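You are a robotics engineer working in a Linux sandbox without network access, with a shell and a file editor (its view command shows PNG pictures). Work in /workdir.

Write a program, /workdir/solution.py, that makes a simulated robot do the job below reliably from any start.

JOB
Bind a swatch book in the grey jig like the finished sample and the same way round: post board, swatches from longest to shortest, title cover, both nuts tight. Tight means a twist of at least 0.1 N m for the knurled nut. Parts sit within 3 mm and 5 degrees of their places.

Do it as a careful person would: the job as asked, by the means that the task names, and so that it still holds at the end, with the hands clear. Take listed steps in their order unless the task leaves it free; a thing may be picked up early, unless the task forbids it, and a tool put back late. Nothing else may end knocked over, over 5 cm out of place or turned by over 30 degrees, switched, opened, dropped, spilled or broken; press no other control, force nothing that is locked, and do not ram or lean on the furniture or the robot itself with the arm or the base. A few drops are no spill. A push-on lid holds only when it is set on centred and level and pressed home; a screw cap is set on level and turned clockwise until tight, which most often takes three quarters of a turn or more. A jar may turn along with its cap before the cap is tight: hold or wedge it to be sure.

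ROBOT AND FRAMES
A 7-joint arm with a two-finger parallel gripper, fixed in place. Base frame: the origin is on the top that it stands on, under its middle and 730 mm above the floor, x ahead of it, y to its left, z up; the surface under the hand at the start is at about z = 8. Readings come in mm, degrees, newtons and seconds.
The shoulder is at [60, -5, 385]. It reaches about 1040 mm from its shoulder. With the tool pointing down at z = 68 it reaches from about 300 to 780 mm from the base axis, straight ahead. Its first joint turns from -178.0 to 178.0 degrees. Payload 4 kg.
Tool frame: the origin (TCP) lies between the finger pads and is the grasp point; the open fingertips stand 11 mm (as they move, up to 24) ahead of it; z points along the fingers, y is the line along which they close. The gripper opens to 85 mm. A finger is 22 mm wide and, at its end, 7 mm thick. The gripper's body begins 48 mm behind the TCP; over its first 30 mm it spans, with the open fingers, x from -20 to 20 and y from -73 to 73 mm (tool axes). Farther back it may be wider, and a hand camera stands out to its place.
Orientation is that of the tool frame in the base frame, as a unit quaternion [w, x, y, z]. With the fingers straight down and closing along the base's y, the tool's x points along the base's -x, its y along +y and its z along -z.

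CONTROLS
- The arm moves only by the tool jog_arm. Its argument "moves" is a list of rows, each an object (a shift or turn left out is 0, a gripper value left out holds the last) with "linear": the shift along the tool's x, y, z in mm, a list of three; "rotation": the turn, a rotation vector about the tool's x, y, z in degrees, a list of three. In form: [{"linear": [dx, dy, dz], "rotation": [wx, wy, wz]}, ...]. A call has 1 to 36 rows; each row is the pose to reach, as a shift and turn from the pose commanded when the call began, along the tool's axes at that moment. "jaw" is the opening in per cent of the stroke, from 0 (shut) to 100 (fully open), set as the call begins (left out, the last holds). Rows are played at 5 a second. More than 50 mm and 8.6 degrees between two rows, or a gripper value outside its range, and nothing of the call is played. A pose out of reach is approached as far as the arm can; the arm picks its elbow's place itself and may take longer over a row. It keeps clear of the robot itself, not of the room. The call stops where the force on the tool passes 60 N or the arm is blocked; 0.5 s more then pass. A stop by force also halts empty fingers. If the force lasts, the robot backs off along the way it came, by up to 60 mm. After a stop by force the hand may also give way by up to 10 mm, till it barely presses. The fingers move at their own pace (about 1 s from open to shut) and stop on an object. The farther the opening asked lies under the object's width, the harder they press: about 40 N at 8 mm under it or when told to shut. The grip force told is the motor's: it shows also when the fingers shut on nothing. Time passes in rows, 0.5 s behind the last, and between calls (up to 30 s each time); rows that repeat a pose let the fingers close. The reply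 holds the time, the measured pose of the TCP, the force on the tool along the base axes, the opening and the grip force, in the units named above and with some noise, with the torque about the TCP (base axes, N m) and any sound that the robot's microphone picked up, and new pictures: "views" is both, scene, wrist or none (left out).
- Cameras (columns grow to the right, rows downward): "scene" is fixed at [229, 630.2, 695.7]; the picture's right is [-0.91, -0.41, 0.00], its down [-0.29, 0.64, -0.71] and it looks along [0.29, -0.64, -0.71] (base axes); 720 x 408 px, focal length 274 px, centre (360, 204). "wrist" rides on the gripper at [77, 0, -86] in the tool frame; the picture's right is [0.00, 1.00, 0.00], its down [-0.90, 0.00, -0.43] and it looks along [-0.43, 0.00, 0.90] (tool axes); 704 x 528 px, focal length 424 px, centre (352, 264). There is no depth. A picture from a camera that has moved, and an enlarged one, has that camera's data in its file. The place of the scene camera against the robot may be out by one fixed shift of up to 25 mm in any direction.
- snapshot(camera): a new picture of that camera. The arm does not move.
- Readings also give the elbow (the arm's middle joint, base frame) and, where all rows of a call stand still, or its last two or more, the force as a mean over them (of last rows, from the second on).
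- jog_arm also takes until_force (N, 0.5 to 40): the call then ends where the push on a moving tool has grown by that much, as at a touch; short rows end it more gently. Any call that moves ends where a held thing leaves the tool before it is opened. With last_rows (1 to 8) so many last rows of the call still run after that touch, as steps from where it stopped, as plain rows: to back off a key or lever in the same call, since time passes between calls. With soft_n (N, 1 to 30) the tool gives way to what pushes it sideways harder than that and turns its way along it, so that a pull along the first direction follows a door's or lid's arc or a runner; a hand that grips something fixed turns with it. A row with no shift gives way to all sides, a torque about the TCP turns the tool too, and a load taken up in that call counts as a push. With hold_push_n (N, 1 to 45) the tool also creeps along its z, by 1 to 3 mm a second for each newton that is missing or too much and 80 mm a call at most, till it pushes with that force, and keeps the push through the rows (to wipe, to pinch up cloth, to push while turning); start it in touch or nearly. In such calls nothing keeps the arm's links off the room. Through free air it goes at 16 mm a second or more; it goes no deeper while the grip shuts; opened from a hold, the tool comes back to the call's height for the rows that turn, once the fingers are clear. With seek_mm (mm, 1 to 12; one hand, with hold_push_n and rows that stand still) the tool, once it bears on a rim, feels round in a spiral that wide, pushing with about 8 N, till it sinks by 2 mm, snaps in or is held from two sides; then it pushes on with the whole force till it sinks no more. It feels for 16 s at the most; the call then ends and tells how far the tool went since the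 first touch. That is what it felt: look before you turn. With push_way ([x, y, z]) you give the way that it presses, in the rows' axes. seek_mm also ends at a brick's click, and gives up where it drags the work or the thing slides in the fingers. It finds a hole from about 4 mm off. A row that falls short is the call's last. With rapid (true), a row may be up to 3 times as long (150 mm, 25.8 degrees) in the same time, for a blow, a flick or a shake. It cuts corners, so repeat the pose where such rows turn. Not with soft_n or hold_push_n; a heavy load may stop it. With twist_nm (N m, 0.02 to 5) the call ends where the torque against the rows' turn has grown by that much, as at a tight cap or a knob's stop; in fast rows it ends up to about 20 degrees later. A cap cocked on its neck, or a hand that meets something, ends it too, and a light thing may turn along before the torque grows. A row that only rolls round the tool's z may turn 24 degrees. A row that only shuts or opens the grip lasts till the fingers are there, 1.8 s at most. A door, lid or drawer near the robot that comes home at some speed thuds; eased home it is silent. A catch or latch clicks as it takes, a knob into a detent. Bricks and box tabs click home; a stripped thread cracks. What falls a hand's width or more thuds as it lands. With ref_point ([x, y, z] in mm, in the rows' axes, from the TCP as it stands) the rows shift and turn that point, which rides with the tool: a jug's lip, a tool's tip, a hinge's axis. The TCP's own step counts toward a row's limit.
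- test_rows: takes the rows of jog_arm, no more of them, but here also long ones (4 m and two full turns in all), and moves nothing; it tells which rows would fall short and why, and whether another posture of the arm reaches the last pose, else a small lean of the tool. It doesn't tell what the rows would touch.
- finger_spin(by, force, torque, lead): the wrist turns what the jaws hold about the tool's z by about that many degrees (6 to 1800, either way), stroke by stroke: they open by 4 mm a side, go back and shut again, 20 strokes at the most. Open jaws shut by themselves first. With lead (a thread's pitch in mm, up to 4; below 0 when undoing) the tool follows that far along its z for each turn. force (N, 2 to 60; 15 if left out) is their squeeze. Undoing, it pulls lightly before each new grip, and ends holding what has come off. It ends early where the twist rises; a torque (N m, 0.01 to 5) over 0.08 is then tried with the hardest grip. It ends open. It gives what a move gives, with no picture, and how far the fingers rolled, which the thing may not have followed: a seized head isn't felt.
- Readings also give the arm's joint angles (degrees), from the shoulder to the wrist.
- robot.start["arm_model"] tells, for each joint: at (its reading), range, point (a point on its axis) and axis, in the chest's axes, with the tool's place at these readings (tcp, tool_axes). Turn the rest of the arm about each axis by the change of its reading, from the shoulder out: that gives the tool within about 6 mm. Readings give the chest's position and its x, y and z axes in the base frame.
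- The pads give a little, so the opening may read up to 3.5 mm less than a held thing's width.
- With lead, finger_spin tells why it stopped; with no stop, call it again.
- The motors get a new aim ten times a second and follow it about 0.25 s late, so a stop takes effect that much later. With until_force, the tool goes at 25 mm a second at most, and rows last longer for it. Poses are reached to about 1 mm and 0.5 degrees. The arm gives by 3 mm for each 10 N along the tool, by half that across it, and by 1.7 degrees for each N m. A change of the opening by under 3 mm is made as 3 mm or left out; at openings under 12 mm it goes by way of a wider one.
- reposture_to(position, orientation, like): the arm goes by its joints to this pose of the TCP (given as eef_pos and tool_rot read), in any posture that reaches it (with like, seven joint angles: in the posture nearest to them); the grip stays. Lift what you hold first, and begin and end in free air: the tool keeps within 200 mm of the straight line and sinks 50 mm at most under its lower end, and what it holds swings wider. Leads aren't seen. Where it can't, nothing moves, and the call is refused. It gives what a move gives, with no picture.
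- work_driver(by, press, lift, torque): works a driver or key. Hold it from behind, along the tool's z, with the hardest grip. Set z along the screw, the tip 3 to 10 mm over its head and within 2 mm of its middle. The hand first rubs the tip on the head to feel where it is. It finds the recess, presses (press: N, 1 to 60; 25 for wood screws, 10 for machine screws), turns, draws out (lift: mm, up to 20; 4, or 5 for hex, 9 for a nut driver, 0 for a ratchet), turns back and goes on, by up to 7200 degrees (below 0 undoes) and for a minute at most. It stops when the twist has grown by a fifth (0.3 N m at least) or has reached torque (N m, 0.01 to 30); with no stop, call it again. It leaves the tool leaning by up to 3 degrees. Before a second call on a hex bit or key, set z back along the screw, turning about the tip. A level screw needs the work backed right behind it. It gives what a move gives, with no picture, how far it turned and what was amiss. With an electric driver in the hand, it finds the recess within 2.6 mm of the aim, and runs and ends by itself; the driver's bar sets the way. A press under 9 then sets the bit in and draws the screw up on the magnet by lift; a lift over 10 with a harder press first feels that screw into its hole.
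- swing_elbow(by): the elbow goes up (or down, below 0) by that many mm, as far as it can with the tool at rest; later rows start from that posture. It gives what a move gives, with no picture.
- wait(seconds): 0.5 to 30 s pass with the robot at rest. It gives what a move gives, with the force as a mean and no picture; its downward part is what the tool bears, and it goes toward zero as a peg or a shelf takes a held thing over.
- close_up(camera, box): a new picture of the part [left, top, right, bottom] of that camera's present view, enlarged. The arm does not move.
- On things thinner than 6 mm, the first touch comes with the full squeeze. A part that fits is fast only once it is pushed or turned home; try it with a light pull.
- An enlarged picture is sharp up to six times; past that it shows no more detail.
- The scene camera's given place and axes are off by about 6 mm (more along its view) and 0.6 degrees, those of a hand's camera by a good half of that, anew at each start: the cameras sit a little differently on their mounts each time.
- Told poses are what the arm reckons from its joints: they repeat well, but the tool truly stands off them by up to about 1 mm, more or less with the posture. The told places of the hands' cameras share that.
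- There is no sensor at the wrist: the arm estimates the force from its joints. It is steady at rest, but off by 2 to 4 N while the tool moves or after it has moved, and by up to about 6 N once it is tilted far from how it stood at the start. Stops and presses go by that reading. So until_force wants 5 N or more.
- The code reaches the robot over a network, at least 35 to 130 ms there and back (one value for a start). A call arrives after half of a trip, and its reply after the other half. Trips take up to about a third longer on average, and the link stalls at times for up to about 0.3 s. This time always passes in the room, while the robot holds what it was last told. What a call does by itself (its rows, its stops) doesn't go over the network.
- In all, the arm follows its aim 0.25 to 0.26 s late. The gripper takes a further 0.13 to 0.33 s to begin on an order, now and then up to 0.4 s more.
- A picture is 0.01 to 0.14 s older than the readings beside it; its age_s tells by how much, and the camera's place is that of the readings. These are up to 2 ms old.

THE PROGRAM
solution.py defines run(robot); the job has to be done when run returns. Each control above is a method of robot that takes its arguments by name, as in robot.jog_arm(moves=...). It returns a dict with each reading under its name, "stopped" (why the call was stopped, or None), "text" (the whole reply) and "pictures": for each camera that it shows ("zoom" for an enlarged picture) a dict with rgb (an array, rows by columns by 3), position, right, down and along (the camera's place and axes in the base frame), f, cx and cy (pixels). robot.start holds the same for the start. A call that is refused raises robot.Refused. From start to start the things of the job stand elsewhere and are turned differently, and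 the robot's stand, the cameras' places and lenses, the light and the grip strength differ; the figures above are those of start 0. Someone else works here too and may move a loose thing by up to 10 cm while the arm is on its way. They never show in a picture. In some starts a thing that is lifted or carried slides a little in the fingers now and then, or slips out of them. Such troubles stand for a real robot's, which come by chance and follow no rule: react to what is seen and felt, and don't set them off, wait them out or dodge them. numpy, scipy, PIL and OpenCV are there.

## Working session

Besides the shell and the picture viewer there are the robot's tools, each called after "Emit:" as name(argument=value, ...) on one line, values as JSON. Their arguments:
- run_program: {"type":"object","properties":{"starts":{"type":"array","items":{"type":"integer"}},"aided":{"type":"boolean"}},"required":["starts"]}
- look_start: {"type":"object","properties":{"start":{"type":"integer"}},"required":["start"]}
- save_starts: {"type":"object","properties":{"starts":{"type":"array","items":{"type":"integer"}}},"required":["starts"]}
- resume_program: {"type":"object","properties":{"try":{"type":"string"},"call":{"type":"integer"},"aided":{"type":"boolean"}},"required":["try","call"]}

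Start 0 reads:
t: 0.0
eef_pos: [543.6, -184.9, 305.1]
tool_rot: [0.0, 0.001, 1.0, 0.001]
force: [0.0, 0.0, 0.0]
ft_torque: [0.0, 0.0, 0.0]
width: 85.3
gripper_force: 0.0
joint angles: [2.3, 36.7, 40.7, 81.3, -24.4, 71.0, -139.3]
elbow: [315.0, 3.2, 719.9]
chest position: [-0.1, 0.1, 384.9]
chest axes: [[1.0, 0.0, 0.0], [0.0, 1.0, 0.0], [0.0, 0.0, 1.0]]
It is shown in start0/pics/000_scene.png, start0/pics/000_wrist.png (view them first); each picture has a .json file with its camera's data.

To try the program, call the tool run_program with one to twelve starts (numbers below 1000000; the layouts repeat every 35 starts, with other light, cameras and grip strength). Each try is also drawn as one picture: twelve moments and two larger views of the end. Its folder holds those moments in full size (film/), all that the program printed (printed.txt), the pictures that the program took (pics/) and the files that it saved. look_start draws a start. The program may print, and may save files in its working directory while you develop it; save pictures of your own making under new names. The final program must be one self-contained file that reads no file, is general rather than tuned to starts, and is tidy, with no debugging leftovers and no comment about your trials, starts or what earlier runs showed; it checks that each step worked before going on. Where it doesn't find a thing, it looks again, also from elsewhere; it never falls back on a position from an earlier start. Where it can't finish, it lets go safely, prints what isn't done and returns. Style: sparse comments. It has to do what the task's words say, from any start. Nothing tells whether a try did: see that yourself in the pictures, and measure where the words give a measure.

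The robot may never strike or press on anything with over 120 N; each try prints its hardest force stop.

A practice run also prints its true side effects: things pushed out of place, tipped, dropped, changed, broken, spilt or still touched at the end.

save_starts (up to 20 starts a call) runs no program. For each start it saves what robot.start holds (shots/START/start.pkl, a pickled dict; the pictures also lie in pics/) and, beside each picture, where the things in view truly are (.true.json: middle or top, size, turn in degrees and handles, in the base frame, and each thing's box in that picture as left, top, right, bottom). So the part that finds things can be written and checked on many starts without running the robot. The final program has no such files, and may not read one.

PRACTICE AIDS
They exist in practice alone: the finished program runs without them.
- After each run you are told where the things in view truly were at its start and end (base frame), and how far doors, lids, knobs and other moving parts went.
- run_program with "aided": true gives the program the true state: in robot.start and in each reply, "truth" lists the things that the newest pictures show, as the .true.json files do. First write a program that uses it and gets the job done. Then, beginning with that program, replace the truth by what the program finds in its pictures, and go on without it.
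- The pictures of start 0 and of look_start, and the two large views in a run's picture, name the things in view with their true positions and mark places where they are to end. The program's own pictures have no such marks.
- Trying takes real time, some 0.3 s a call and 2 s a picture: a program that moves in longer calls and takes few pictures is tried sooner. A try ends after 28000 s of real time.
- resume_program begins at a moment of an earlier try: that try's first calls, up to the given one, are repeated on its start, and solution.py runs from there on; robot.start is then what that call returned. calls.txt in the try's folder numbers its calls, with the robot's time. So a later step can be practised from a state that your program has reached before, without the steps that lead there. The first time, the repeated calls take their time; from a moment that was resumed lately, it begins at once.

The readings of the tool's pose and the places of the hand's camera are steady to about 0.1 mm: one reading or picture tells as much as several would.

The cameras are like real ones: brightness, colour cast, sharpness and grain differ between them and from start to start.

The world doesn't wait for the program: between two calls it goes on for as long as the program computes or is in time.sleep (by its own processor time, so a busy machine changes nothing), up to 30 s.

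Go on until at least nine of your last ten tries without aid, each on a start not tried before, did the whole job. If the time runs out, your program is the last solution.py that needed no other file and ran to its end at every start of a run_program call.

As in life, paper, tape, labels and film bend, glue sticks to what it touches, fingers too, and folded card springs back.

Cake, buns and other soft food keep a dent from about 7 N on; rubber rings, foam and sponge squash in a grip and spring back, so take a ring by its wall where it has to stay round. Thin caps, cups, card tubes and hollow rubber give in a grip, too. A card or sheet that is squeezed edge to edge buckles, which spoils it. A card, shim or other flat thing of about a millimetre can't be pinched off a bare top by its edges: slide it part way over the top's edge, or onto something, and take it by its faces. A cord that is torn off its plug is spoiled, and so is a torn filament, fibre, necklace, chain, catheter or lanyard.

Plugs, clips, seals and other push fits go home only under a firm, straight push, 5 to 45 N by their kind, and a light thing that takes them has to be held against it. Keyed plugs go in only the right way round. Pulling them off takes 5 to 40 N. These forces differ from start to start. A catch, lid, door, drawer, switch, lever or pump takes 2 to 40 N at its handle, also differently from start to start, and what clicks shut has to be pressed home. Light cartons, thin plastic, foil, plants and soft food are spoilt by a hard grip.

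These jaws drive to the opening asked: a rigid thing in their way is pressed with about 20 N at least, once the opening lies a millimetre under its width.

```bash
cd /workdir; ls -laR . | head -50; cat start0/pics/*.json; nproc; free -g; python3 -c "import cv2, scipy, numpy; print(cv2.__version__, scipy.__version__, numpy.__version__)"
```

```text
.:
total 16
drwxr-xr-x  4 agent agent 4096 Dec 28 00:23 .
drwxr-xr-x 22 root  root  4096 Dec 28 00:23 ..
drwxr-xr-x  2 agent agent 4096 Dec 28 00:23 pics
drwxr-xr-x  3 agent agent 4096 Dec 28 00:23 start0

./pics:
total 8
drwxr-xr-x 2 agent agent 4096 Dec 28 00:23 .
drwxr-xr-x 4 agent agent 4096 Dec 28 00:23 ..

./start0:
total 12
drwxr-xr-x 3 agent agent 4096 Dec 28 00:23 .
drwxr-xr-x 4 agent agent 4096 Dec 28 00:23 ..
drwxr-xr-x 2 agent agent 4096 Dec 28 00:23 pics

./start0/pics:
total 988
drwxr-xr-x 2 agent agent   4096 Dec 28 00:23 .
drwxr-xr-x 3 agent agent   4096 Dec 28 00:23 ..
-rw-r--r-- 1 agent agent    196 Jan  1  1970 000_scene.json
-rw-r--r-- 1 agent agent 473291 Jan  1  1970 000_scene.png
-rw-r--r-- 1 agent agent    191 Jan  1  1970 000_wrist.json
-rw-r--r-- 1 agent agent 516347 Jan  1  1970 000_wrist.png
{"position": [229.0, 630.2, 695.7], "right": [-0.9105, -0.4136, 0.0], "down": [-0.2929, 0.6449, -0.7059], "along": [0.2919, -0.6427, -0.7083], "f": 274.1, "cx": 360.0, "cy": 204.0, "age_s": 0.044}{"position": [466.4, -184.8, 391.0], "right": [0.0003, 1.0, 0.0008], "down": [0.902, -0.0006, 0.4316], "along": [0.4316, 0.0005, -0.902], "f": 424.0, "cx": 352.0, "cy": 264.0, "age_s": 0.025}2
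               total        used        free      shared  buff/cache   available
Mem:               3           0           3           0           0           3
Swap:              0           0           0
4.12.0 1.16.1 2.3.5
```

View /workdir/start0/pics/000_scene.png

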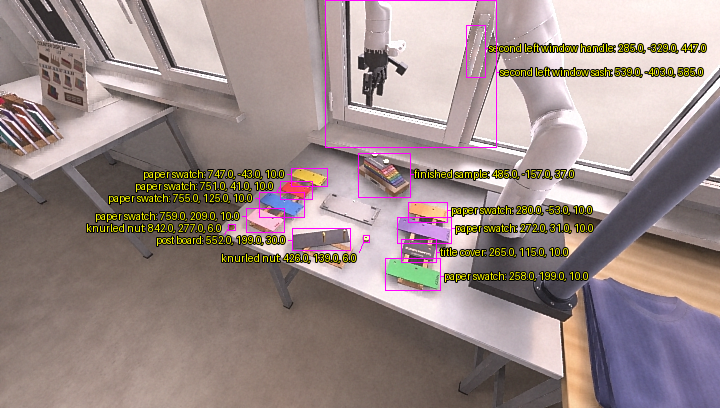

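View /workdir/start0/pics/000_wrist.png

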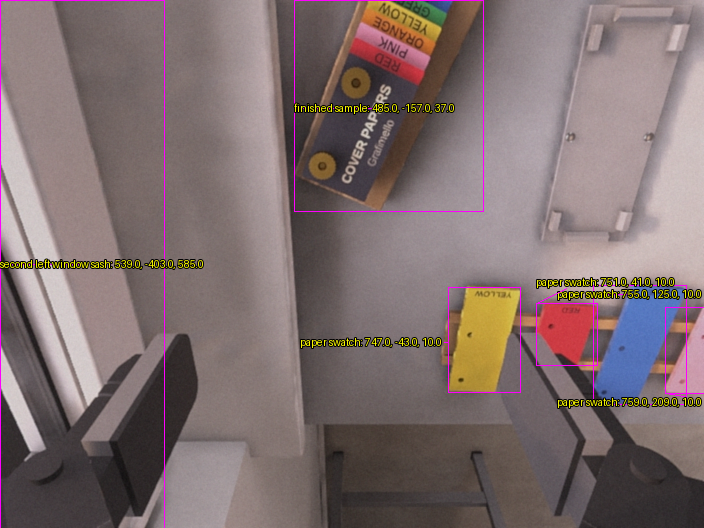

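Emit:
save_starts(starts=[0,1,2,3,4,5,6,7,8,9,10,11])

```text
shots/0: start.pkl, pics/000_scene.true.json, pics/000_wrist.true.json
shots/1: start.pkl, pics/000_scene.true.json, pics/000_wrist.true.json
shots/2: start.pkl, pics/000_scene.true.json, pics/000_wrist.true.json
shots/3: start.pkl, pics/000_scene.true.json, pics/000_wrist.true.json
shots/4: start.pkl, pics/000_scene.true.json, pics/000_wrist.true.json
shots/5: start.pkl, pics/000_scene.true.json, pics/000_wrist.true.json
shots/6: start.pkl, pics/000_scene.true.json, pics/000_wrist.true.json
shots/7: start.pkl, pics/000_scene.true.json, pics/000_wrist.true.json
shots/8: start.pkl, pics/000_scene.true.json, pics/000_wrist.true.json
shots/9: start.pkl, pics/000_scene.true.json, pics/000_wrist.true.json
shots/10: start.pkl, pics/000_scene.true.json, pics/000_wrist.true.json
shots/11: start.pkl, pics/000_scene.true.json, pics/000_wrist.true.json
```

Emit:
look_start(start=1)

```text
t: 0.0
eef_pos: [436.6, 95.1, 266.7]
tool_rot: [0.0, 0.0, 1.0, 0.0]
force: [0.0, 0.0, 0.0]
ft_torque: [0.0, 0.0, 0.0]
width: 85.2
gripper_force: 0.0
joint angles: [-21.0, 29.2, -49.4, 108.3, 26.9, 54.9, 139.1]
elbow: [245.1, -79.1, 754.8]
chest position: [-0.0, -0.1, 384.9]
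chest axes: [[1.0, 0.0, 0.0], [0.0, 1.0, 0.0], [0.0, 0.0, 1.0]]
pictures: runs/002_start1/pics/000_scene.png, runs/002_start1/pics/000_wrist.png
```

```bash
cd /workdir; ls shots/0 shots/0/pics; cat shots/0/pics/000_scene.true.json; echo; cat shots/0/pics/000_wrist.true.json; python3 -c "
import pickle
d=pickle.load(open('shots/0/start.pkl','rb'))
for k,v in d.items():
    if k!='pictures': print(k,':',v)
for k,v in d['pictures'].items():
    print(k,{a:(b if a!='rgb' else b.shape) for a,b in v.items()})
"
```

```text
shots/0:
pics
start.pkl

shots/0/pics:
000_scene.json
000_scene.png
000_scene.true.json
000_wrist.json
000_wrist.png
000_wrist.true.json
{"time_s": 0.0, "things": [{"name": "post board", "centre": [552.0, 199.0, 30.0], "size": [174.0, 54.0, 46.0], "yaw": 36.0, "tilt": 3, "foot_top_z": [3.0, 58.0], "box": [292, 228, 350, 250]}, {"name": "paper swatch", "centre": [272.0, 31.0, 10.0], "size": [164.0, 54.0, 4.0], "yaw": -175.0, "tilt": 0, "foot_top_z": [8.0, 13.0], "box": [397, 217, 451, 243]}, {"name": "paper swatch", "centre": [755.0, 125.0, 10.0], "size": [154.0, 54.0, 4.0], "yaw": 177.0, "tilt": 0, "foot_top_z": [8.0, 13.0], "box": [259, 192, 304, 217]}, {"name": "paper swatch", "centre": [258.0, 199.0, 10.0], "size": [144.0, 54.0, 4.0], "yaw": -175.0, "tilt": 0, "foot_top_z": [8.0, 13.0], "box": [385, 258, 440, 290]}, {"name": "paper swatch", "centre": [747.0, -43.0, 10.0], "size": [134.0, 54.0, 4.0], "yaw": 177.0, "tilt": 0, "foot_top_z": [8.0, 13.0], "box": [291, 168, 327, 186]}, {"name": "paper swatch", "centre": [280.0, -53.0, 10.0], "size": [124.0, 54.0, 4.0], "yaw": -175.0, "tilt": 0, "foot_top_z": [8.0, 13.0], "box": [408, 202, 447, 222]}, {"name": "paper swatch", "centre": [759.0, 209.0, 10.0], "size": [114.0, 54.0, 4.0], "yaw": 177.0, "tilt": 0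, "foot_top_z": [8.0, 13.0], "box": [246, 208, 284, 232]}, {"name": "paper swatch", "centre": [751.0, 41.0, 10.0], "size": [104.0, 54.0, 4.0], "yaw": 177.0, "tilt": 0, "foot_top_z": [8.0, 13.0], "box": [280, 181, 312, 199]}, {"name": "title cover", "centre": [265.0, 115.0, 10.0], "size": [94.0, 54.0, 3.0], "yaw": -175.0, "tilt": 0, "foot_top_z": [8.0, 11.0], "box": [401, 239, 436, 262]}, {"name": "knurled nut", "centre": [842.0, 277.0, 6.0], "size": [20.0, 19.0, 11.0], "yaw": 6.0, "tilt": 0, "foot_top_z": [0.0, 11.0], "box": [228, 224, 235, 230]}, {"name": "knurled nut", "centre": [426.0, 139.0, 6.0], "size": [20.0, 19.0, 11.0], "yaw": -161.0, "tilt": 0, "foot_top_z": [0.0, 11.0], "box": [363, 235, 369, 242]}, {"name": "finished sample", "centre": [485.0, -157.0, 37.0], "size": [200.0, 84.0, 73.0], "yaw": 156.0, "tilt": 0, "foot_top_z": [0.0, 73.0], "box": [358, 153, 410, 197]}, {"name": "second left window handle", "centre": [285.0, -329.0, 447.0], "handles": [[286.0, -321.0, 408.0]], "moves": "turns", "axis": [0.0, -1.0, 0.0], "pivot": [286.0, -363.0, 488.0], "now": 0.0, "shut_open": [0.0, 90.0], "box": [466, 25, 485, 77]}, {"name": "second left window sash", "centre": [539.0, -403.0, 585.0], "handles": [[366.0, -321.0, 488.0]], "moves": "turns", "axis": [0.0, 0.0, -1.0], "pivot": [812.0, -363.0, 585.0], "now": 0.0, "shut_open": [0.0, 80.0], "box": [325, 0, 496, 147]}]}
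{"time_s": 0.0, "things": [{"name": "post board", "centre": [552.0, 199.0, 30.0], "size": [174.0, 54.0, 46.0], "yaw": 36.0, "tilt": 3, "foot_top_z": [3.0, 58.0]}, {"name": "paper swatch", "centre": [272.0, 31.0, 10.0], "size": [164.0, 54.0, 4.0], "yaw": -175.0, "tilt": 0, "foot_top_z": [8.0, 13.0]}, {"name": "paper swatch", "centre": [755.0, 125.0, 10.0], "size": [154.0, 54.0, 4.0], "yaw": 177.0, "tilt": 0, "foot_top_z": [8.0, 13.0], "box": [593, 285, 686, 404]}, {"name": "paper swatch", "centre": [258.0, 199.0, 10.0], "size": [144.0, 54.0, 4.0], "yaw": -175.0, "tilt": 0, "foot_top_z": [8.0, 13.0]}, {"name": "paper swatch", "centre": [747.0, -43.0, 10.0], "size": [134.0, 54.0, 4.0], "yaw": 177.0, "tilt": 0, "foot_top_z": [8.0, 13.0], "box": [448, 287, 520, 392]}, {"name": "paper swatch", "centre": [280.0, -53.0, 10.0], "size": [124.0, 54.0, 4.0], "yaw": -175.0, "tilt": 0, "foot_top_z": [8.0, 13.0]}, {"name": "paper swatch", "centre": [759.0, 209.0, 10.0], "size": [114.0, 54.0, 4.0], "yaw": 177.0, "tilt": 0, "foot_top_z": [8.0, 13.0], "box": [665, 307, 704, 393]}, {"name": "paper swatch", "centre": [751.0, 41.0, 10.0], "size": [104.0, 54.0, 4.0], "yaw": 177.0, "tilt": 0, "foot_top_z": [8.0, 13.0], "box": [536, 303, 597, 365]}, {"name": "title cover", "centre": [265.0, 115.0, 10.0], "size": [94.0, 54.0, 3.0], "yaw": -175.0, "tilt": 0, "foot_top_z": [8.0, 11.0]}, {"name": "knurled nut", "centre": [842.0, 277.0, 6.0], "size": [20.0, 19.0, 11.0], "yaw": 6.0, "tilt": 0, "foot_top_z": [0.0, 11.0]}, {"name": "knurled nut", "centre": [426.0, 139.0, 6.0], "size": [20.0, 19.0, 11.0], "yaw": -161.0, "tilt": 0, "foot_top_z": [0.0, 11.0]}, {"name": "finished sample", "centre": [485.0, -157.0, 37.0], "size": [200.0, 84.0, 73.0], "yaw": 156.0, "tilt": 0, "foot_top_z": [0.0, 73.0], "box":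 [294, 0, 483, 211]}, {"name": "second left window handle", "centre": [285.0, -329.0, 447.0], "handles": [[286.0, -321.0, 408.0]], "moves": "turns", "axis": [0.0, -1.0, 0.0], "pivot": [286.0, -363.0, 488.0], "now": 0.0, "shut_open": [0.0, 90.0]}, {"name": "second left window sash", "centre": [539.0, -403.0, 585.0], "handles": [[366.0, -321.0, 488.0]], "moves": "turns", "axis": [0.0, 0.0, -1.0], "pivot": [812.0, -363.0, 585.0], "now": 0.0, "shut_open": [0.0, 80.0], "box": [0, 0, 164, 528]}]}stopped : None
text : t: 0.0
eef_pos: [543.6, -184.9, 305.1]
tool_rot: [0.0, 0.001, 1.0, 0.001]
force: [0.0, 0.0, 0.0]
ft_torque: [0.0, 0.0, 0.0]
width: 85.3
gripper_force: 0.0
joint angles: [2.3, 36.7, 40.7, 81.3, -24.4, 71.0, -139.3]
elbow: [315.0, 3.2, 719.9]
chest position: [-0.1, 0.1, 384.9]
chest axes: [[1.0, 0.0, 0.0], [0.0, 1.0, 0.0], [0.0, 0.0, 1.0]]
t : 0.0
eef_pos : [543.6, -184.9, 305.1]
tool_rot : [0.0, 0.001, 1.0, 0.001]
force : [0.0, 0.0, 0.0]
ft_torque : [0.0, 0.0, 0.0]
width : 85.3
gripper_force : 0.0
joint angles : [2.3, 36.7, 40.7, 81.3, -24.4, 71.0, -139.3]
elbow : [315.0, 3.2, 719.9]
chest position : [-0.1, 0.1, 384.9]
chest axes : [[1.0, 0.0, 0.0], [0.0, 1.0, 0.0], [0.0, 0.0, 1.0]]
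arm_model : {'at': [2.3, 36.69, 40.7, 81.3, -24.42, 70.97, -139.33], 'range': [[-175.0, 175.0], [-126.0, 126.0], [-175.0, 175.0], [2.0, 145.0], [-175.0, 175.0], [-117.0, 117.0], [-175.0, 175.0]], 'point': [[60.0, 0.0, -128.3], [60.2, -5.4, 0.0], [186.1, -6.7, 168.7], [314.8, 3.3, 335.0], [467.3, -120.2, 264.4], [543.3, -185.4, 229.9], [543.5, -185.0, 62.4]], 'axis': [[0.0, 0.0, 1.0], [-0.0401, 0.9992, 0.0], [-0.597, -0.024, -0.8019], [0.4921, 0.7785, -0.3896], [-0.7166, 0.6164, 0.3264], [0.6524, 0.7579, 0.0013], [-0.0006, -0.0012, 1.0]], 'slides': [False, False, False, False, False, False, False], 'tcp': [543.6, -184.9, -79.6], 'tool_axes': [[-1.0, 0.0009, -0.0006], [0.0009, 1.0, 0.0012], [0.0006, 0.0012, -1.0]]}
scene {'position': array([229. , 630.2, 695.7]), 'right': array([-0.9105, -0.4136,  0.    ]), 'down': array([-0.2929,  0.6449, -0.7059]), 'along': array([ 0.2919, -0.6427, -0.7083]), 'f': 274.1, 'cx': 360.0, 'cy': 204.0, 'age_s': 0.044, 'rgb': (408, 720, 3)}
wrist {'position': array([ 466.4, -184.8,  391. ]), 'right': array([3.e-04, 1.e+00, 8.e-04]), 'down': array([ 9.020e-01, -6.000e-04,  4.316e-01]), 'along': array([ 4.316e-01,  5.000e-04, -9.020e-01]), 'f': 424.0, 'cx': 352.0, 'cy': 264.0, 'age_s': 0.025, 'rgb': (528, 704, 3)}
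```

View /workdir/runs/002_start1/pics/000_scene.png

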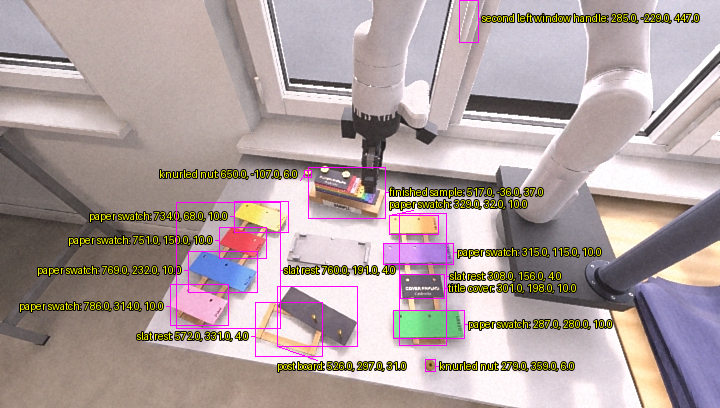

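View /workdir/runs/002_start1/pics/000_wrist.png

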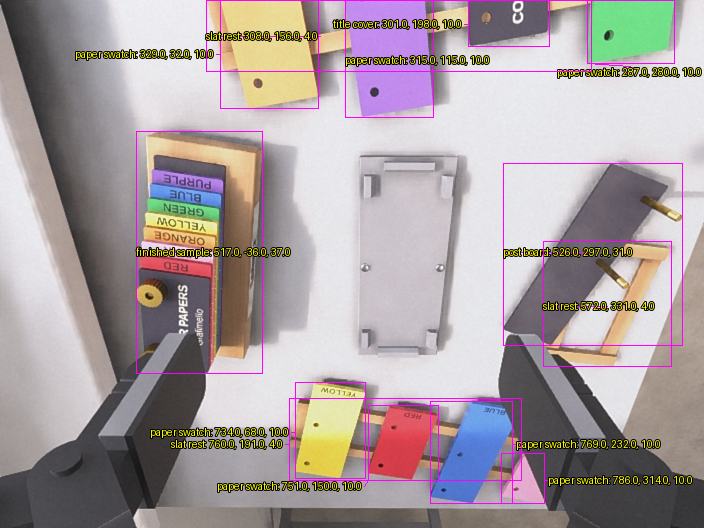

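Emit:
save_starts(starts=[12,13,14,15,16,17,18,19,20,21,22,23])

```text
shots/12: start.pkl, pics/000_scene.true.json, pics/000_wrist.true.json
shots/13: start.pkl, pics/000_scene.true.json, pics/000_wrist.true.json
shots/14: start.pkl, pics/000_scene.true.json, pics/000_wrist.true.json
shots/15: start.pkl, pics/000_scene.true.json, pics/000_wrist.true.json
shots/16: start.pkl, pics/000_scene.true.json, pics/000_wrist.true.json
shots/17: start.pkl, pics/000_scene.true.json, pics/000_wrist.true.json
shots/18: start.pkl, pics/000_scene.true.json, pics/000_wrist.true.json
shots/19: start.pkl, pics/000_scene.true.json, pics/000_wrist.true.json
shots/20: start.pkl, pics/000_scene.true.json, pics/000_wrist.true.json
shots/21: start.pkl, pics/000_scene.true.json, pics/000_wrist.true.json
shots/22: start.pkl, pics/000_scene.true.json, pics/000_wrist.true.json
shots/23: start.pkl, pics/000_scene.true.json, pics/000_wrist.true.json
```

```bash
cd /workdir; cat > show.py <<'E'
import json,sys,pickle
for s in sys.argv[1:]:
    d=pickle.load(open(f'shots/{s}/start.pkl','rb'))
    print('== start',s,d['eef_pos'],d['tool_rot'],d['joint angles'], 'scene',d['pictures']['scene']['position'],d['pictures']['scene']['f'],d['pictures']['wrist']['f'], d['pictures']['wrist']['position']-d['eef_pos'],d['pictures']['wrist']['along'], d['pictures']['wrist']['rgb'].shape)
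    for t in json.load(open(f'shots/{s}/pics/000_scene.true.json'))['things']:
        if 'size' in t: print('  ',t['name'],t['centre'],t['size'],t['yaw'],t['tilt'],t['foot_top_z'])
        else: print('  ',t['name'],t['centre'])
E
python3 show.py 1 2 3 4 5 6 7 8
```

```text
== start 1 [436.6, 95.1, 266.7] [0.0, 0.0, 1.0, 0.0] [-21.0, 29.2, -49.4, 108.3, 26.9, 54.9, 139.1] scene [402.7 481.4 693.1] 302.0 424.0 [-76.7  -0.3  85.8] [ 4.310e-01 -5.000e-04 -9.024e-01] (528, 704, 3)
   post board [526.0, 297.0, 31.0] [174.0, 54.0, 46.0] -20.0 2 [4.0, 57.0]
   paper swatch [315.0, 115.0, 10.0] [164.0, 54.0, 4.0] -171.0 0 [8.0, 13.0]
   paper swatch [769.0, 232.0, 10.0] [154.0, 54.0, 4.0] 168.0 0 [8.0, 13.0]
   paper swatch [287.0, 280.0, 10.0] [144.0, 54.0, 4.0] -171.0 0 [8.0, 13.0]
   paper swatch [734.0, 68.0, 10.0] [134.0, 54.0, 4.0] 168.0 0 [8.0, 13.0]
   paper swatch [329.0, 32.0, 10.0] [124.0, 54.0, 4.0] -171.0 0 [8.0, 13.0]
   paper swatch [786.0, 314.0, 10.0] [114.0, 54.0, 4.0] 168.0 0 [8.0, 13.0]
   paper swatch [751.0, 150.0, 10.0] [104.0, 54.0, 4.0] 168.0 0 [8.0, 13.0]
   title cover [301.0, 198.0, 10.0] [94.0, 54.0, 3.0] -171.0 0 [8.0, 11.0]
   knurled nut [650.0, -107.0, 6.0] [20.0, 19.0, 11.0] 72.0 0 [0.0, 11.0]
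   knurled nut [279.0, 359.0, 6.0] [20.0, 19.0, 11.0] -96.0 0 [0.0, 11.0]
   finished sample [517.0, -36.0, 37.0] [200.0, 84.0, 73.0] 171.0 0 [0.0, 73.0]
   slat rest [308.0, 156.0, 4.0] [68.0, 330.0, 8.0] -171.0 0 [0.0, 8.0]
   slat rest [572.0, 331.0, 4.0] [132.0, 76.0, 8.0] 173.0 0 [0.0, 8.0]
   second left window handle [285.0, -229.0, 447.0]
   slat rest [760.0, 191.0, 4.0] [68.0, 330.0, 8.0] 168.0 0 [0.0, 8.0]
== start 2 [570.9, -99.3, 314.2] [0.0, 0.0, 1.0, 0.0] [17.1, 39.4, 51.3, 79.9, -30.8, 75.2, -144.5] scene [ 51.5 629.  695. ] 252.8 424.0 [-76.6   0.3  85.9] [ 4.308e-01  1.000e-04 -9.024e-01] (528, 704, 3)
   post board [545.0, 303.0, 31.0] [174.0, 54.0, 46.0] 145.0 0 [8.0, 54.0]
   paper swatch [307.0, 115.0, 10.0] [164.0, 54.0, 4.0] -162.0 0 [8.0, 13.0]
   paper swatch [736.0, 248.0, 10.0] [154.0, 54.0, 4.0] 180.0 0 [8.0, 13.0]
   paper swatch [255.0, 275.0, 10.0] [144.0, 54.0, 4.0] -162.0 0 [8.0, 13.0]
   paper swatch [735.0, 80.0, 10.0] [134.0, 54.0, 4.0] 180.0 0 [8.0, 13.0]
   paper swatch [333.0, 35.0, 10.0] [124.0, 54.0, 4.0] -162.0 0 [8.0, 13.0]
   paper swatch [736.0, 332.0, 10.0] [114.0, 54.0, 4.0] 180.0 0 [8.0, 13.0]
   paper swatch [736.0, 164.0, 10.0] [104.0, 54.0, 4.0] 180.0 0 [8.0, 13.0]
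   title cover [281.0, 195.0, 10.0] [94.0, 54.0, 3.0] -162.0 0 [8.0, 11.0]
   knurled nut [332.0, 381.0, 6.0] [20.0, 19.0, 11.0] 112.0 0 [0.0, 11.0]
   knurled nut [553.0, 76.0, 6.0] [20.0, 19.0, 11.0] -84.0 0 [0.0, 11.0]
   finished sample [536.0, -16.0, 37.0] [200.0, 84.0, 73.0] 167.0 0 [0.0, 73.0]
   second left window handle [285.0, -229.0, 447.0]
   second left window sash [539.0, -303.0, 585.0]
== start 3 [466.1, 152.3, 346.7] [0.0, 0.0, 1.0, 0.0] [-11.6, 27.6, -48.2, 91.9, 21.5, 70.3, 139.3] scene [ 65.7 627.7 542.9] 330.8 424.0 [-76.5   0.2  85.8] [ 4.303e-01 -5.000e-04 -9.027e-01] (528, 704, 3)
   post board [499.0, 169.0, 31.0] [174.0, 54.0, 46.0] -94.0 0 [8.0, 54.0]
   paper swatch [301.0, 128.0, 10.0] [164.0, 54.0, 4.0] 171.0 0 [8.0, 13.0]
   paper swatch [777.0, 148.0, 10.0] [154.0, 54.0, 4.0] 170.0 0 [8.0, 13.0]
   paper swatch [328.0, 294.0, 10.0] [144.0, 54.0, 4.0] 171.0 0 [8.0, 13.0]
   paper swatch [748.0, -18.0, 10.0] [134.0, 54.0, 4.0] 170.0 0 [8.0, 13.0]
   paper swatch [287.0, 45.0, 10.0] [124.0, 54.0, 4.0] 171.0 0 [8.0, 13.0]
   paper swatch [792.0, 230.0, 10.0] [114.0, 54.0, 4.0] 170.0 0 [8.0, 13.0]
   paper swatch [763.0, 65.0, 10.0] [104.0, 54.0, 4.0] 170.0 0 [8.0, 13.0]
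   title cover [315.0, 211.0, 10.0] [94.0, 54.0, 3.0] 171.0 0 [8.0, 11.0]
   knurled nut [654.0, 114.0, 6.0] [20.0, 19.0, 11.0] 163.0 0 [0.0, 11.0]
   knurled nut [608.0, 81.0, 6.0] [20.0, 19.0, 11.0] -171.0 0 [0.0, 11.0]
   slat rest [308.0, 170.0, 4.0] [68.0, 330.0, 8.0] 171.0 0 [0.0, 8.0]
   slat rest [530.0, 320.0, 4.0] [132.0, 76.0, 8.0] -180.0 0 [0.0, 8.0]
   finished sample [530.0, -52.0, 37.0] [200.0, 84.0, 73.0] -165.0 0 [0.0, 73.0]
   second left window handle [285.0, -229.0, 447.0]
== start 4 [373.7, 394.6, 286.4] [0.0, 0.0, 1.0, 0.0] [44.7, 33.0, -10.8, 84.7, 6.6, 62.9, 123.2] scene [417.5 639.4 534.4] 237.5 424.0 [-77.    0.2  86.1] [ 0.4306 -0.0023 -0.9026] (528, 704, 3)
   post board [512.0, 288.0, 31.0] [174.0, 54.0, 46.0] 165.0 0 [8.0, 54.0]
   paper swatch [331.0, 107.0, 10.0] [164.0, 54.0, 4.0] -178.0 0 [8.0, 13.0]
   paper swatch [728.0, 171.0, 10.0] [154.0, 54.0, 4.0] 180.0 0 [8.0, 13.0]
   paper swatch [326.0, 275.0, 10.0] [144.0, 54.0, 4.0] -178.0 0 [8.0, 13.0]
   paper swatch [728.0, 3.0, 10.0] [134.0, 54.0, 4.0] 180.0 0 [8.0, 13.0]
   paper swatch [333.0, 23.0, 10.0] [124.0, 54.0, 4.0] -178.0 0 [8.0, 13.0]
   paper swatch [729.0, 255.0, 10.0] [114.0, 54.0, 4.0] 180.0 0 [8.0, 13.0]
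   paper swatch [728.0, 87.0, 10.0] [104.0, 54.0, 4.0] 180.0 0 [8.0, 13.0]
   title cover [328.0, 191.0, 10.0] [94.0, 54.0, 3.0] -178.0 0 [8.0, 11.0]
   knurled nut [835.0, 192.0, 6.0] [20.0, 19.0, 11.0] 52.0 0 [0.0, 11.0]
   knurled nut [510.0, 80.0, 6.0] [20.0, 19.0, 11.0] 122.0 0 [0.0, 11.0]
   slat rest [512.0, 288.0, 4.0] [132.0, 76.0, 8.0] 165.0 0 [0.0, 8.0]
   slat rest [329.0, 149.0, 4.0] [68.0, 330.0, 8.0] -178.0 0 [0.0, 8.0]
== start 5 [402.1, -223.9, 241.9] [0.0, 0.0, 1.0, 0.0] [-18.9, 25.6, 19.9, 108.4, -11.4, 47.9, -135.4] scene [412.5 633.5 694.6] 245.8 424.0 [-76.6   0.   86. ] [ 0.4307 -0.0011 -0.9025] (528, 704, 3)
   post board [605.0, 268.0, 31.0] [174.0, 54.0, 46.0] -60.0 0 [8.0, 54.0]
   paper swatch [272.0, 154.0, 10.0] [164.0, 54.0, 4.0] -169.0 0 [8.0, 13.0]
   paper swatch [777.0, 157.0, 10.0] [154.0, 54.0, 4.0] -174.0 0 [8.0, 13.0]
   paper swatch [240.0, 319.0, 10.0] [144.0, 54.0, 4.0] -169.0 0 [8.0, 13.0]
   paper swatch [794.0, -10.0, 10.0] [134.0, 54.0, 4.0] -174.0 0 [8.0, 13.0]
   paper swatch [287.0, 72.0, 10.0] [124.0, 54.0, 4.0] -169.0 0 [8.0, 13.0]
   paper swatch [769.0, 241.0, 10.0] [114.0, 54.0, 4.0] -174.0 0 [8.0, 13.0]
   paper swatch [785.0, 73.0, 10.0] [104.0, 54.0, 4.0] -174.0 0 [8.0, 13.0]
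   title cover [256.0, 237.0, 10.0] [94.0, 54.0, 3.0] -169.0 0 [8.0, 11.0]
   knurled nut [513.0, 191.0, 6.0] [20.0, 19.0, 11.0] -18.0 0 [0.0, 11.0]
   knurled nut [473.0, 214.0, 6.0] [20.0, 19.0, 11.0] -98.0 0 [0.0, 11.0]
   second left window handle [285.0, -229.0, 447.0]
   finished sample [498.0, -31.0, 37.0] [200.0, 84.0, 73.0] -151.0 0 [0.0, 73.0]
   second left window sash [539.0, -303.0, 585.0]
== start 6 [372.6, 359.8, 332.2] [0.0, 0.0, 1.0, -0.001] [44.0, 26.7, -7.6, 86.0, 3.7, 67.6, 127.9] scene [405.  627.2 537.3] 290.3 424.0 [-77.2  -0.1  86. ] [ 0.4305  0.     -0.9027] (528, 704, 3)
   post board [606.0, 171.0, 30.0] [174.0, 54.0, 46.0] 114.0 5 [0.0, 60.0]
   paper swatch [313.0, 70.0, 10.0] [164.0, 54.0, 4.0] 170.0 0 [8.0, 13.0]
   paper swatch [783.0, 103.0, 10.0] [154.0, 54.0, 4.0] -179.0 0 [8.0, 13.0]
   paper swatch [341.0, 235.0, 10.0] [144.0, 54.0, 4.0] 170.0 0 [8.0, 13.0]
   paper swatch [788.0, -65.0, 10.0] [134.0, 54.0, 4.0] -179.0 0 [8.0, 13.0]
   paper swatch [298.0, -13.0, 10.0] [124.0, 54.0, 4.0] 170.0 0 [8.0, 13.0]
   paper swatch [781.0, 187.0, 10.0] [114.0, 54.0, 4.0] -179.0 0 [8.0, 13.0]
   paper swatch [786.0, 19.0, 10.0] [104.0, 54.0, 4.0] -179.0 0 [8.0, 13.0]
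   title cover [327.0, 153.0, 10.0] [94.0, 54.0, 3.0] 170.0 0 [8.0, 11.0]
   knurled nut [583.0, -34.0, 6.0] [20.0, 19.0, 11.0] 53.0 0 [0.0, 11.0]
   knurled nut [473.0, 137.0, 6.0] [20.0, 19.0, 11.0] -115.0 0 [0.0, 11.0]
   slat rest [530.0, 220.0, 4.0] [132.0, 76.0, 8.0] 180.0 0 [0.0, 8.0]
   slat rest [320.0, 111.0, 4.0] [68.0, 330.0, 8.0] 170.0 0 [0.0, 8.0]
== start 7 [539.9, 61.4, 264.7] [0.0, 0.0, 1.0, 0.0] [-24.0, 43.0, -54.2, 90.0, 37.2, 66.5, 141.8] scene [388.2 627.7 539.7] 278.1 424.0 [-76.8  -0.2  85.6] [ 0.4305  0.0016 -0.9026] (528, 704, 3)
   post board [445.0, 227.0, 29.0] [174.0, 54.0, 46.0] 65.0 7 [0.0, 58.0]
   paper swatch [262.0, 96.0, 10.0] [164.0, 54.0, 4.0] 173.0 0 [8.0, 13.0]
   paper swatch [728.0, 69.0, 10.0] [154.0, 54.0, 4.0] -180.0 0 [8.0, 13.0]
   paper swatch [283.0, 263.0, 10.0] [144.0, 54.0, 4.0] 173.0 0 [8.0, 13.0]
   paper swatch [729.0, -99.0, 10.0] [134.0, 54.0, 4.0] -180.0 0 [8.0, 13.0]
   paper swatch [251.0, 13.0, 10.0] [124.0, 54.0, 4.0] 173.0 0 [8.0, 13.0]
   paper swatch [728.0, 153.0, 10.0] [114.0, 54.0, 4.0] -180.0 0 [8.0, 13.0]
   paper swatch [728.0, -15.0, 10.0] [104.0, 54.0, 4.0] -180.0 0 [8.0, 13.0]
   title cover [273.0, 179.0, 10.0] [94.0, 54.0, 3.0] 173.0 0 [8.0, 11.0]
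   knurled nut [551.0, 190.0, 6.0] [20.0, 19.0, 11.0] 110.0 0 [0.0, 11.0]
   knurled nut [559.0, 140.0, 6.0] [20.0, 19.0, 11.0] -72.0 0 [0.0, 11.0]
   finished sample [464.0, -83.0, 37.0] [200.0, 84.0, 73.0] -177.0 0 [0.0, 73.0]
   slat rest [728.0, 27.0, 4.0] [68.0, 330.0, 8.0] -180.0 0 [0.0, 8.0]
   slat rest [495.0, 274.0, 4.0] [132.0, 76.0, 8.0] 172.0 0 [0.0, 8.0]
   slat rest [267.0, 138.0, 4.0] [68.0, 330.0, 8.0] 173.0 0 [0.0, 8.0]
== start 8 [435.1, 186.1, 274.5] [0.001, 0.0, 1.0, 0.0] [3.0, 27.2, -33.0, 102.5, 17.6, 55.4, 136.9] scene [386.9 637.9 692.4] 238.0 424.0 [-77.1  -0.2  85.9] [ 0.4317  0.0014 -0.902 ] (528, 704, 3)
   post board [609.0, -19.0, 29.0] [174.0, 54.0, 46.0] -120.0 14 [0.0, 58.0]
   paper swatch [284.0, -239.0, 10.0] [164.0, 54.0, 4.0] -161.0 0 [8.0, 13.0]
   paper swatch [764.0, -186.0, 10.0] [154.0, 54.0, 4.0] 172.0 0 [8.0, 13.0]
   paper swatch [230.0, -80.0, 10.0] [144.0, 54.0, 4.0] -161.0 0 [8.0, 13.0]
   paper swatch [742.0, -353.0, 10.0] [134.0, 54.0, 4.0] 172.0 0 [8.0, 13.0]
   paper swatch [312.0, -318.0, 10.0] [124.0, 54.0, 4.0] -161.0 0 [8.0, 13.0]
   paper swatch [775.0, -103.0, 10.0] [114.0, 54.0, 4.0] 172.0 0 [8.0, 13.0]
   paper swatch [753.0, -270.0, 10.0] [104.0, 54.0, 4.0] 172.0 0 [8.0, 13.0]
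   title cover [257.0, -159.0, 10.0] [94.0, 54.0, 3.0] -161.0 0 [8.0, 11.0]
   knurled nut [738.0, -18.0, 6.0] [20.0, 19.0, 11.0] -5.0 0 [0.0, 11.0]
   knurled nut [421.0, 4.0, 6.0] [20.0, 19.0, 11.0] 164.0 0 [0.0, 11.0]
   slat rest [530.0, 20.0, 4.0] [132.0, 76.0, 8.0] -180.0 0 [0.0, 8.0]
```

Emit:
save_starts(starts=[24,25,26,27,28,29,30,31,32,33,34,35,36,37])

```text
shots/24: start.pkl, pics/000_scene.true.json, pics/000_wrist.true.json
shots/25: start.pkl, pics/000_scene.true.json, pics/000_wrist.true.json
shots/26: start.pkl, pics/000_scene.true.json, pics/000_wrist.true.json
shots/27: start.pkl, pics/000_scene.true.json, pics/000_wrist.true.json
shots/28: start.pkl, pics/000_scene.true.json, pics/000_wrist.true.json
shots/29: start.pkl, pics/000_scene.true.json, pics/000_wrist.true.json
shots/30: start.pkl, pics/000_scene.true.json, pics/000_wrist.true.json
shots/31: start.pkl, pics/000_scene.true.json, pics/000_wrist.true.json
shots/32: start.pkl, pics/000_scene.true.json, pics/000_wrist.true.json
shots/33: start.pkl, pics/000_scene.true.json, pics/000_wrist.true.json
shots/34: start.pkl, pics/000_scene.true.json, pics/000_wrist.true.json
shots/35: start.pkl, pics/000_scene.true.json, pics/000_wrist.true.json
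shots/36: start.pkl, pics/000_scene.true.json, pics/000_wrist.true.json
shots/37: start.pkl, pics/000_scene.true.json, pics/000_wrist.true.json
```

```bash
cd /workdir; cat > mont.py <<'E'
import pickle,sys,cv2,numpy as np
def mont(ss,cam,out,cols=3,scale=1.0):
    ims=[]
    for s in ss:
        d=pickle.load(open(f'shots/{s}/start.pkl','rb'))
        im=d['pictures'][cam]['rgb'][:,:,::-1].copy()
        if scale!=1: im=cv2.resize(im,None,fx=scale,fy=scale,interpolation=cv2.INTER_AREA)
        cv2.putText(im,str(s),(5,25),0,0.9,(0,0,255),2)
        ims.append(im)
    H=max(i.shape[0] for i in ims);W=max(i.shape[1] for i in ims)
    rows=(len(ims)+cols-1)//cols
    M=np.zeros((rows*H,cols*W,3),np.uint8)
    for k,i in enumerate(ims): M[k//cols*H:k//cols*H+i.shape[0],k%cols*W:k%cols*W+i.shape[1]]=i
    cv2.imwrite(out,M)
if __name__=='__main__':
    mont(range(0,12),'scene','/tmp/m0.png')
    mont(range(12,24),'scene','/tmp/m1.png')
E
python3 mont.py
```

```text
(no output)
```

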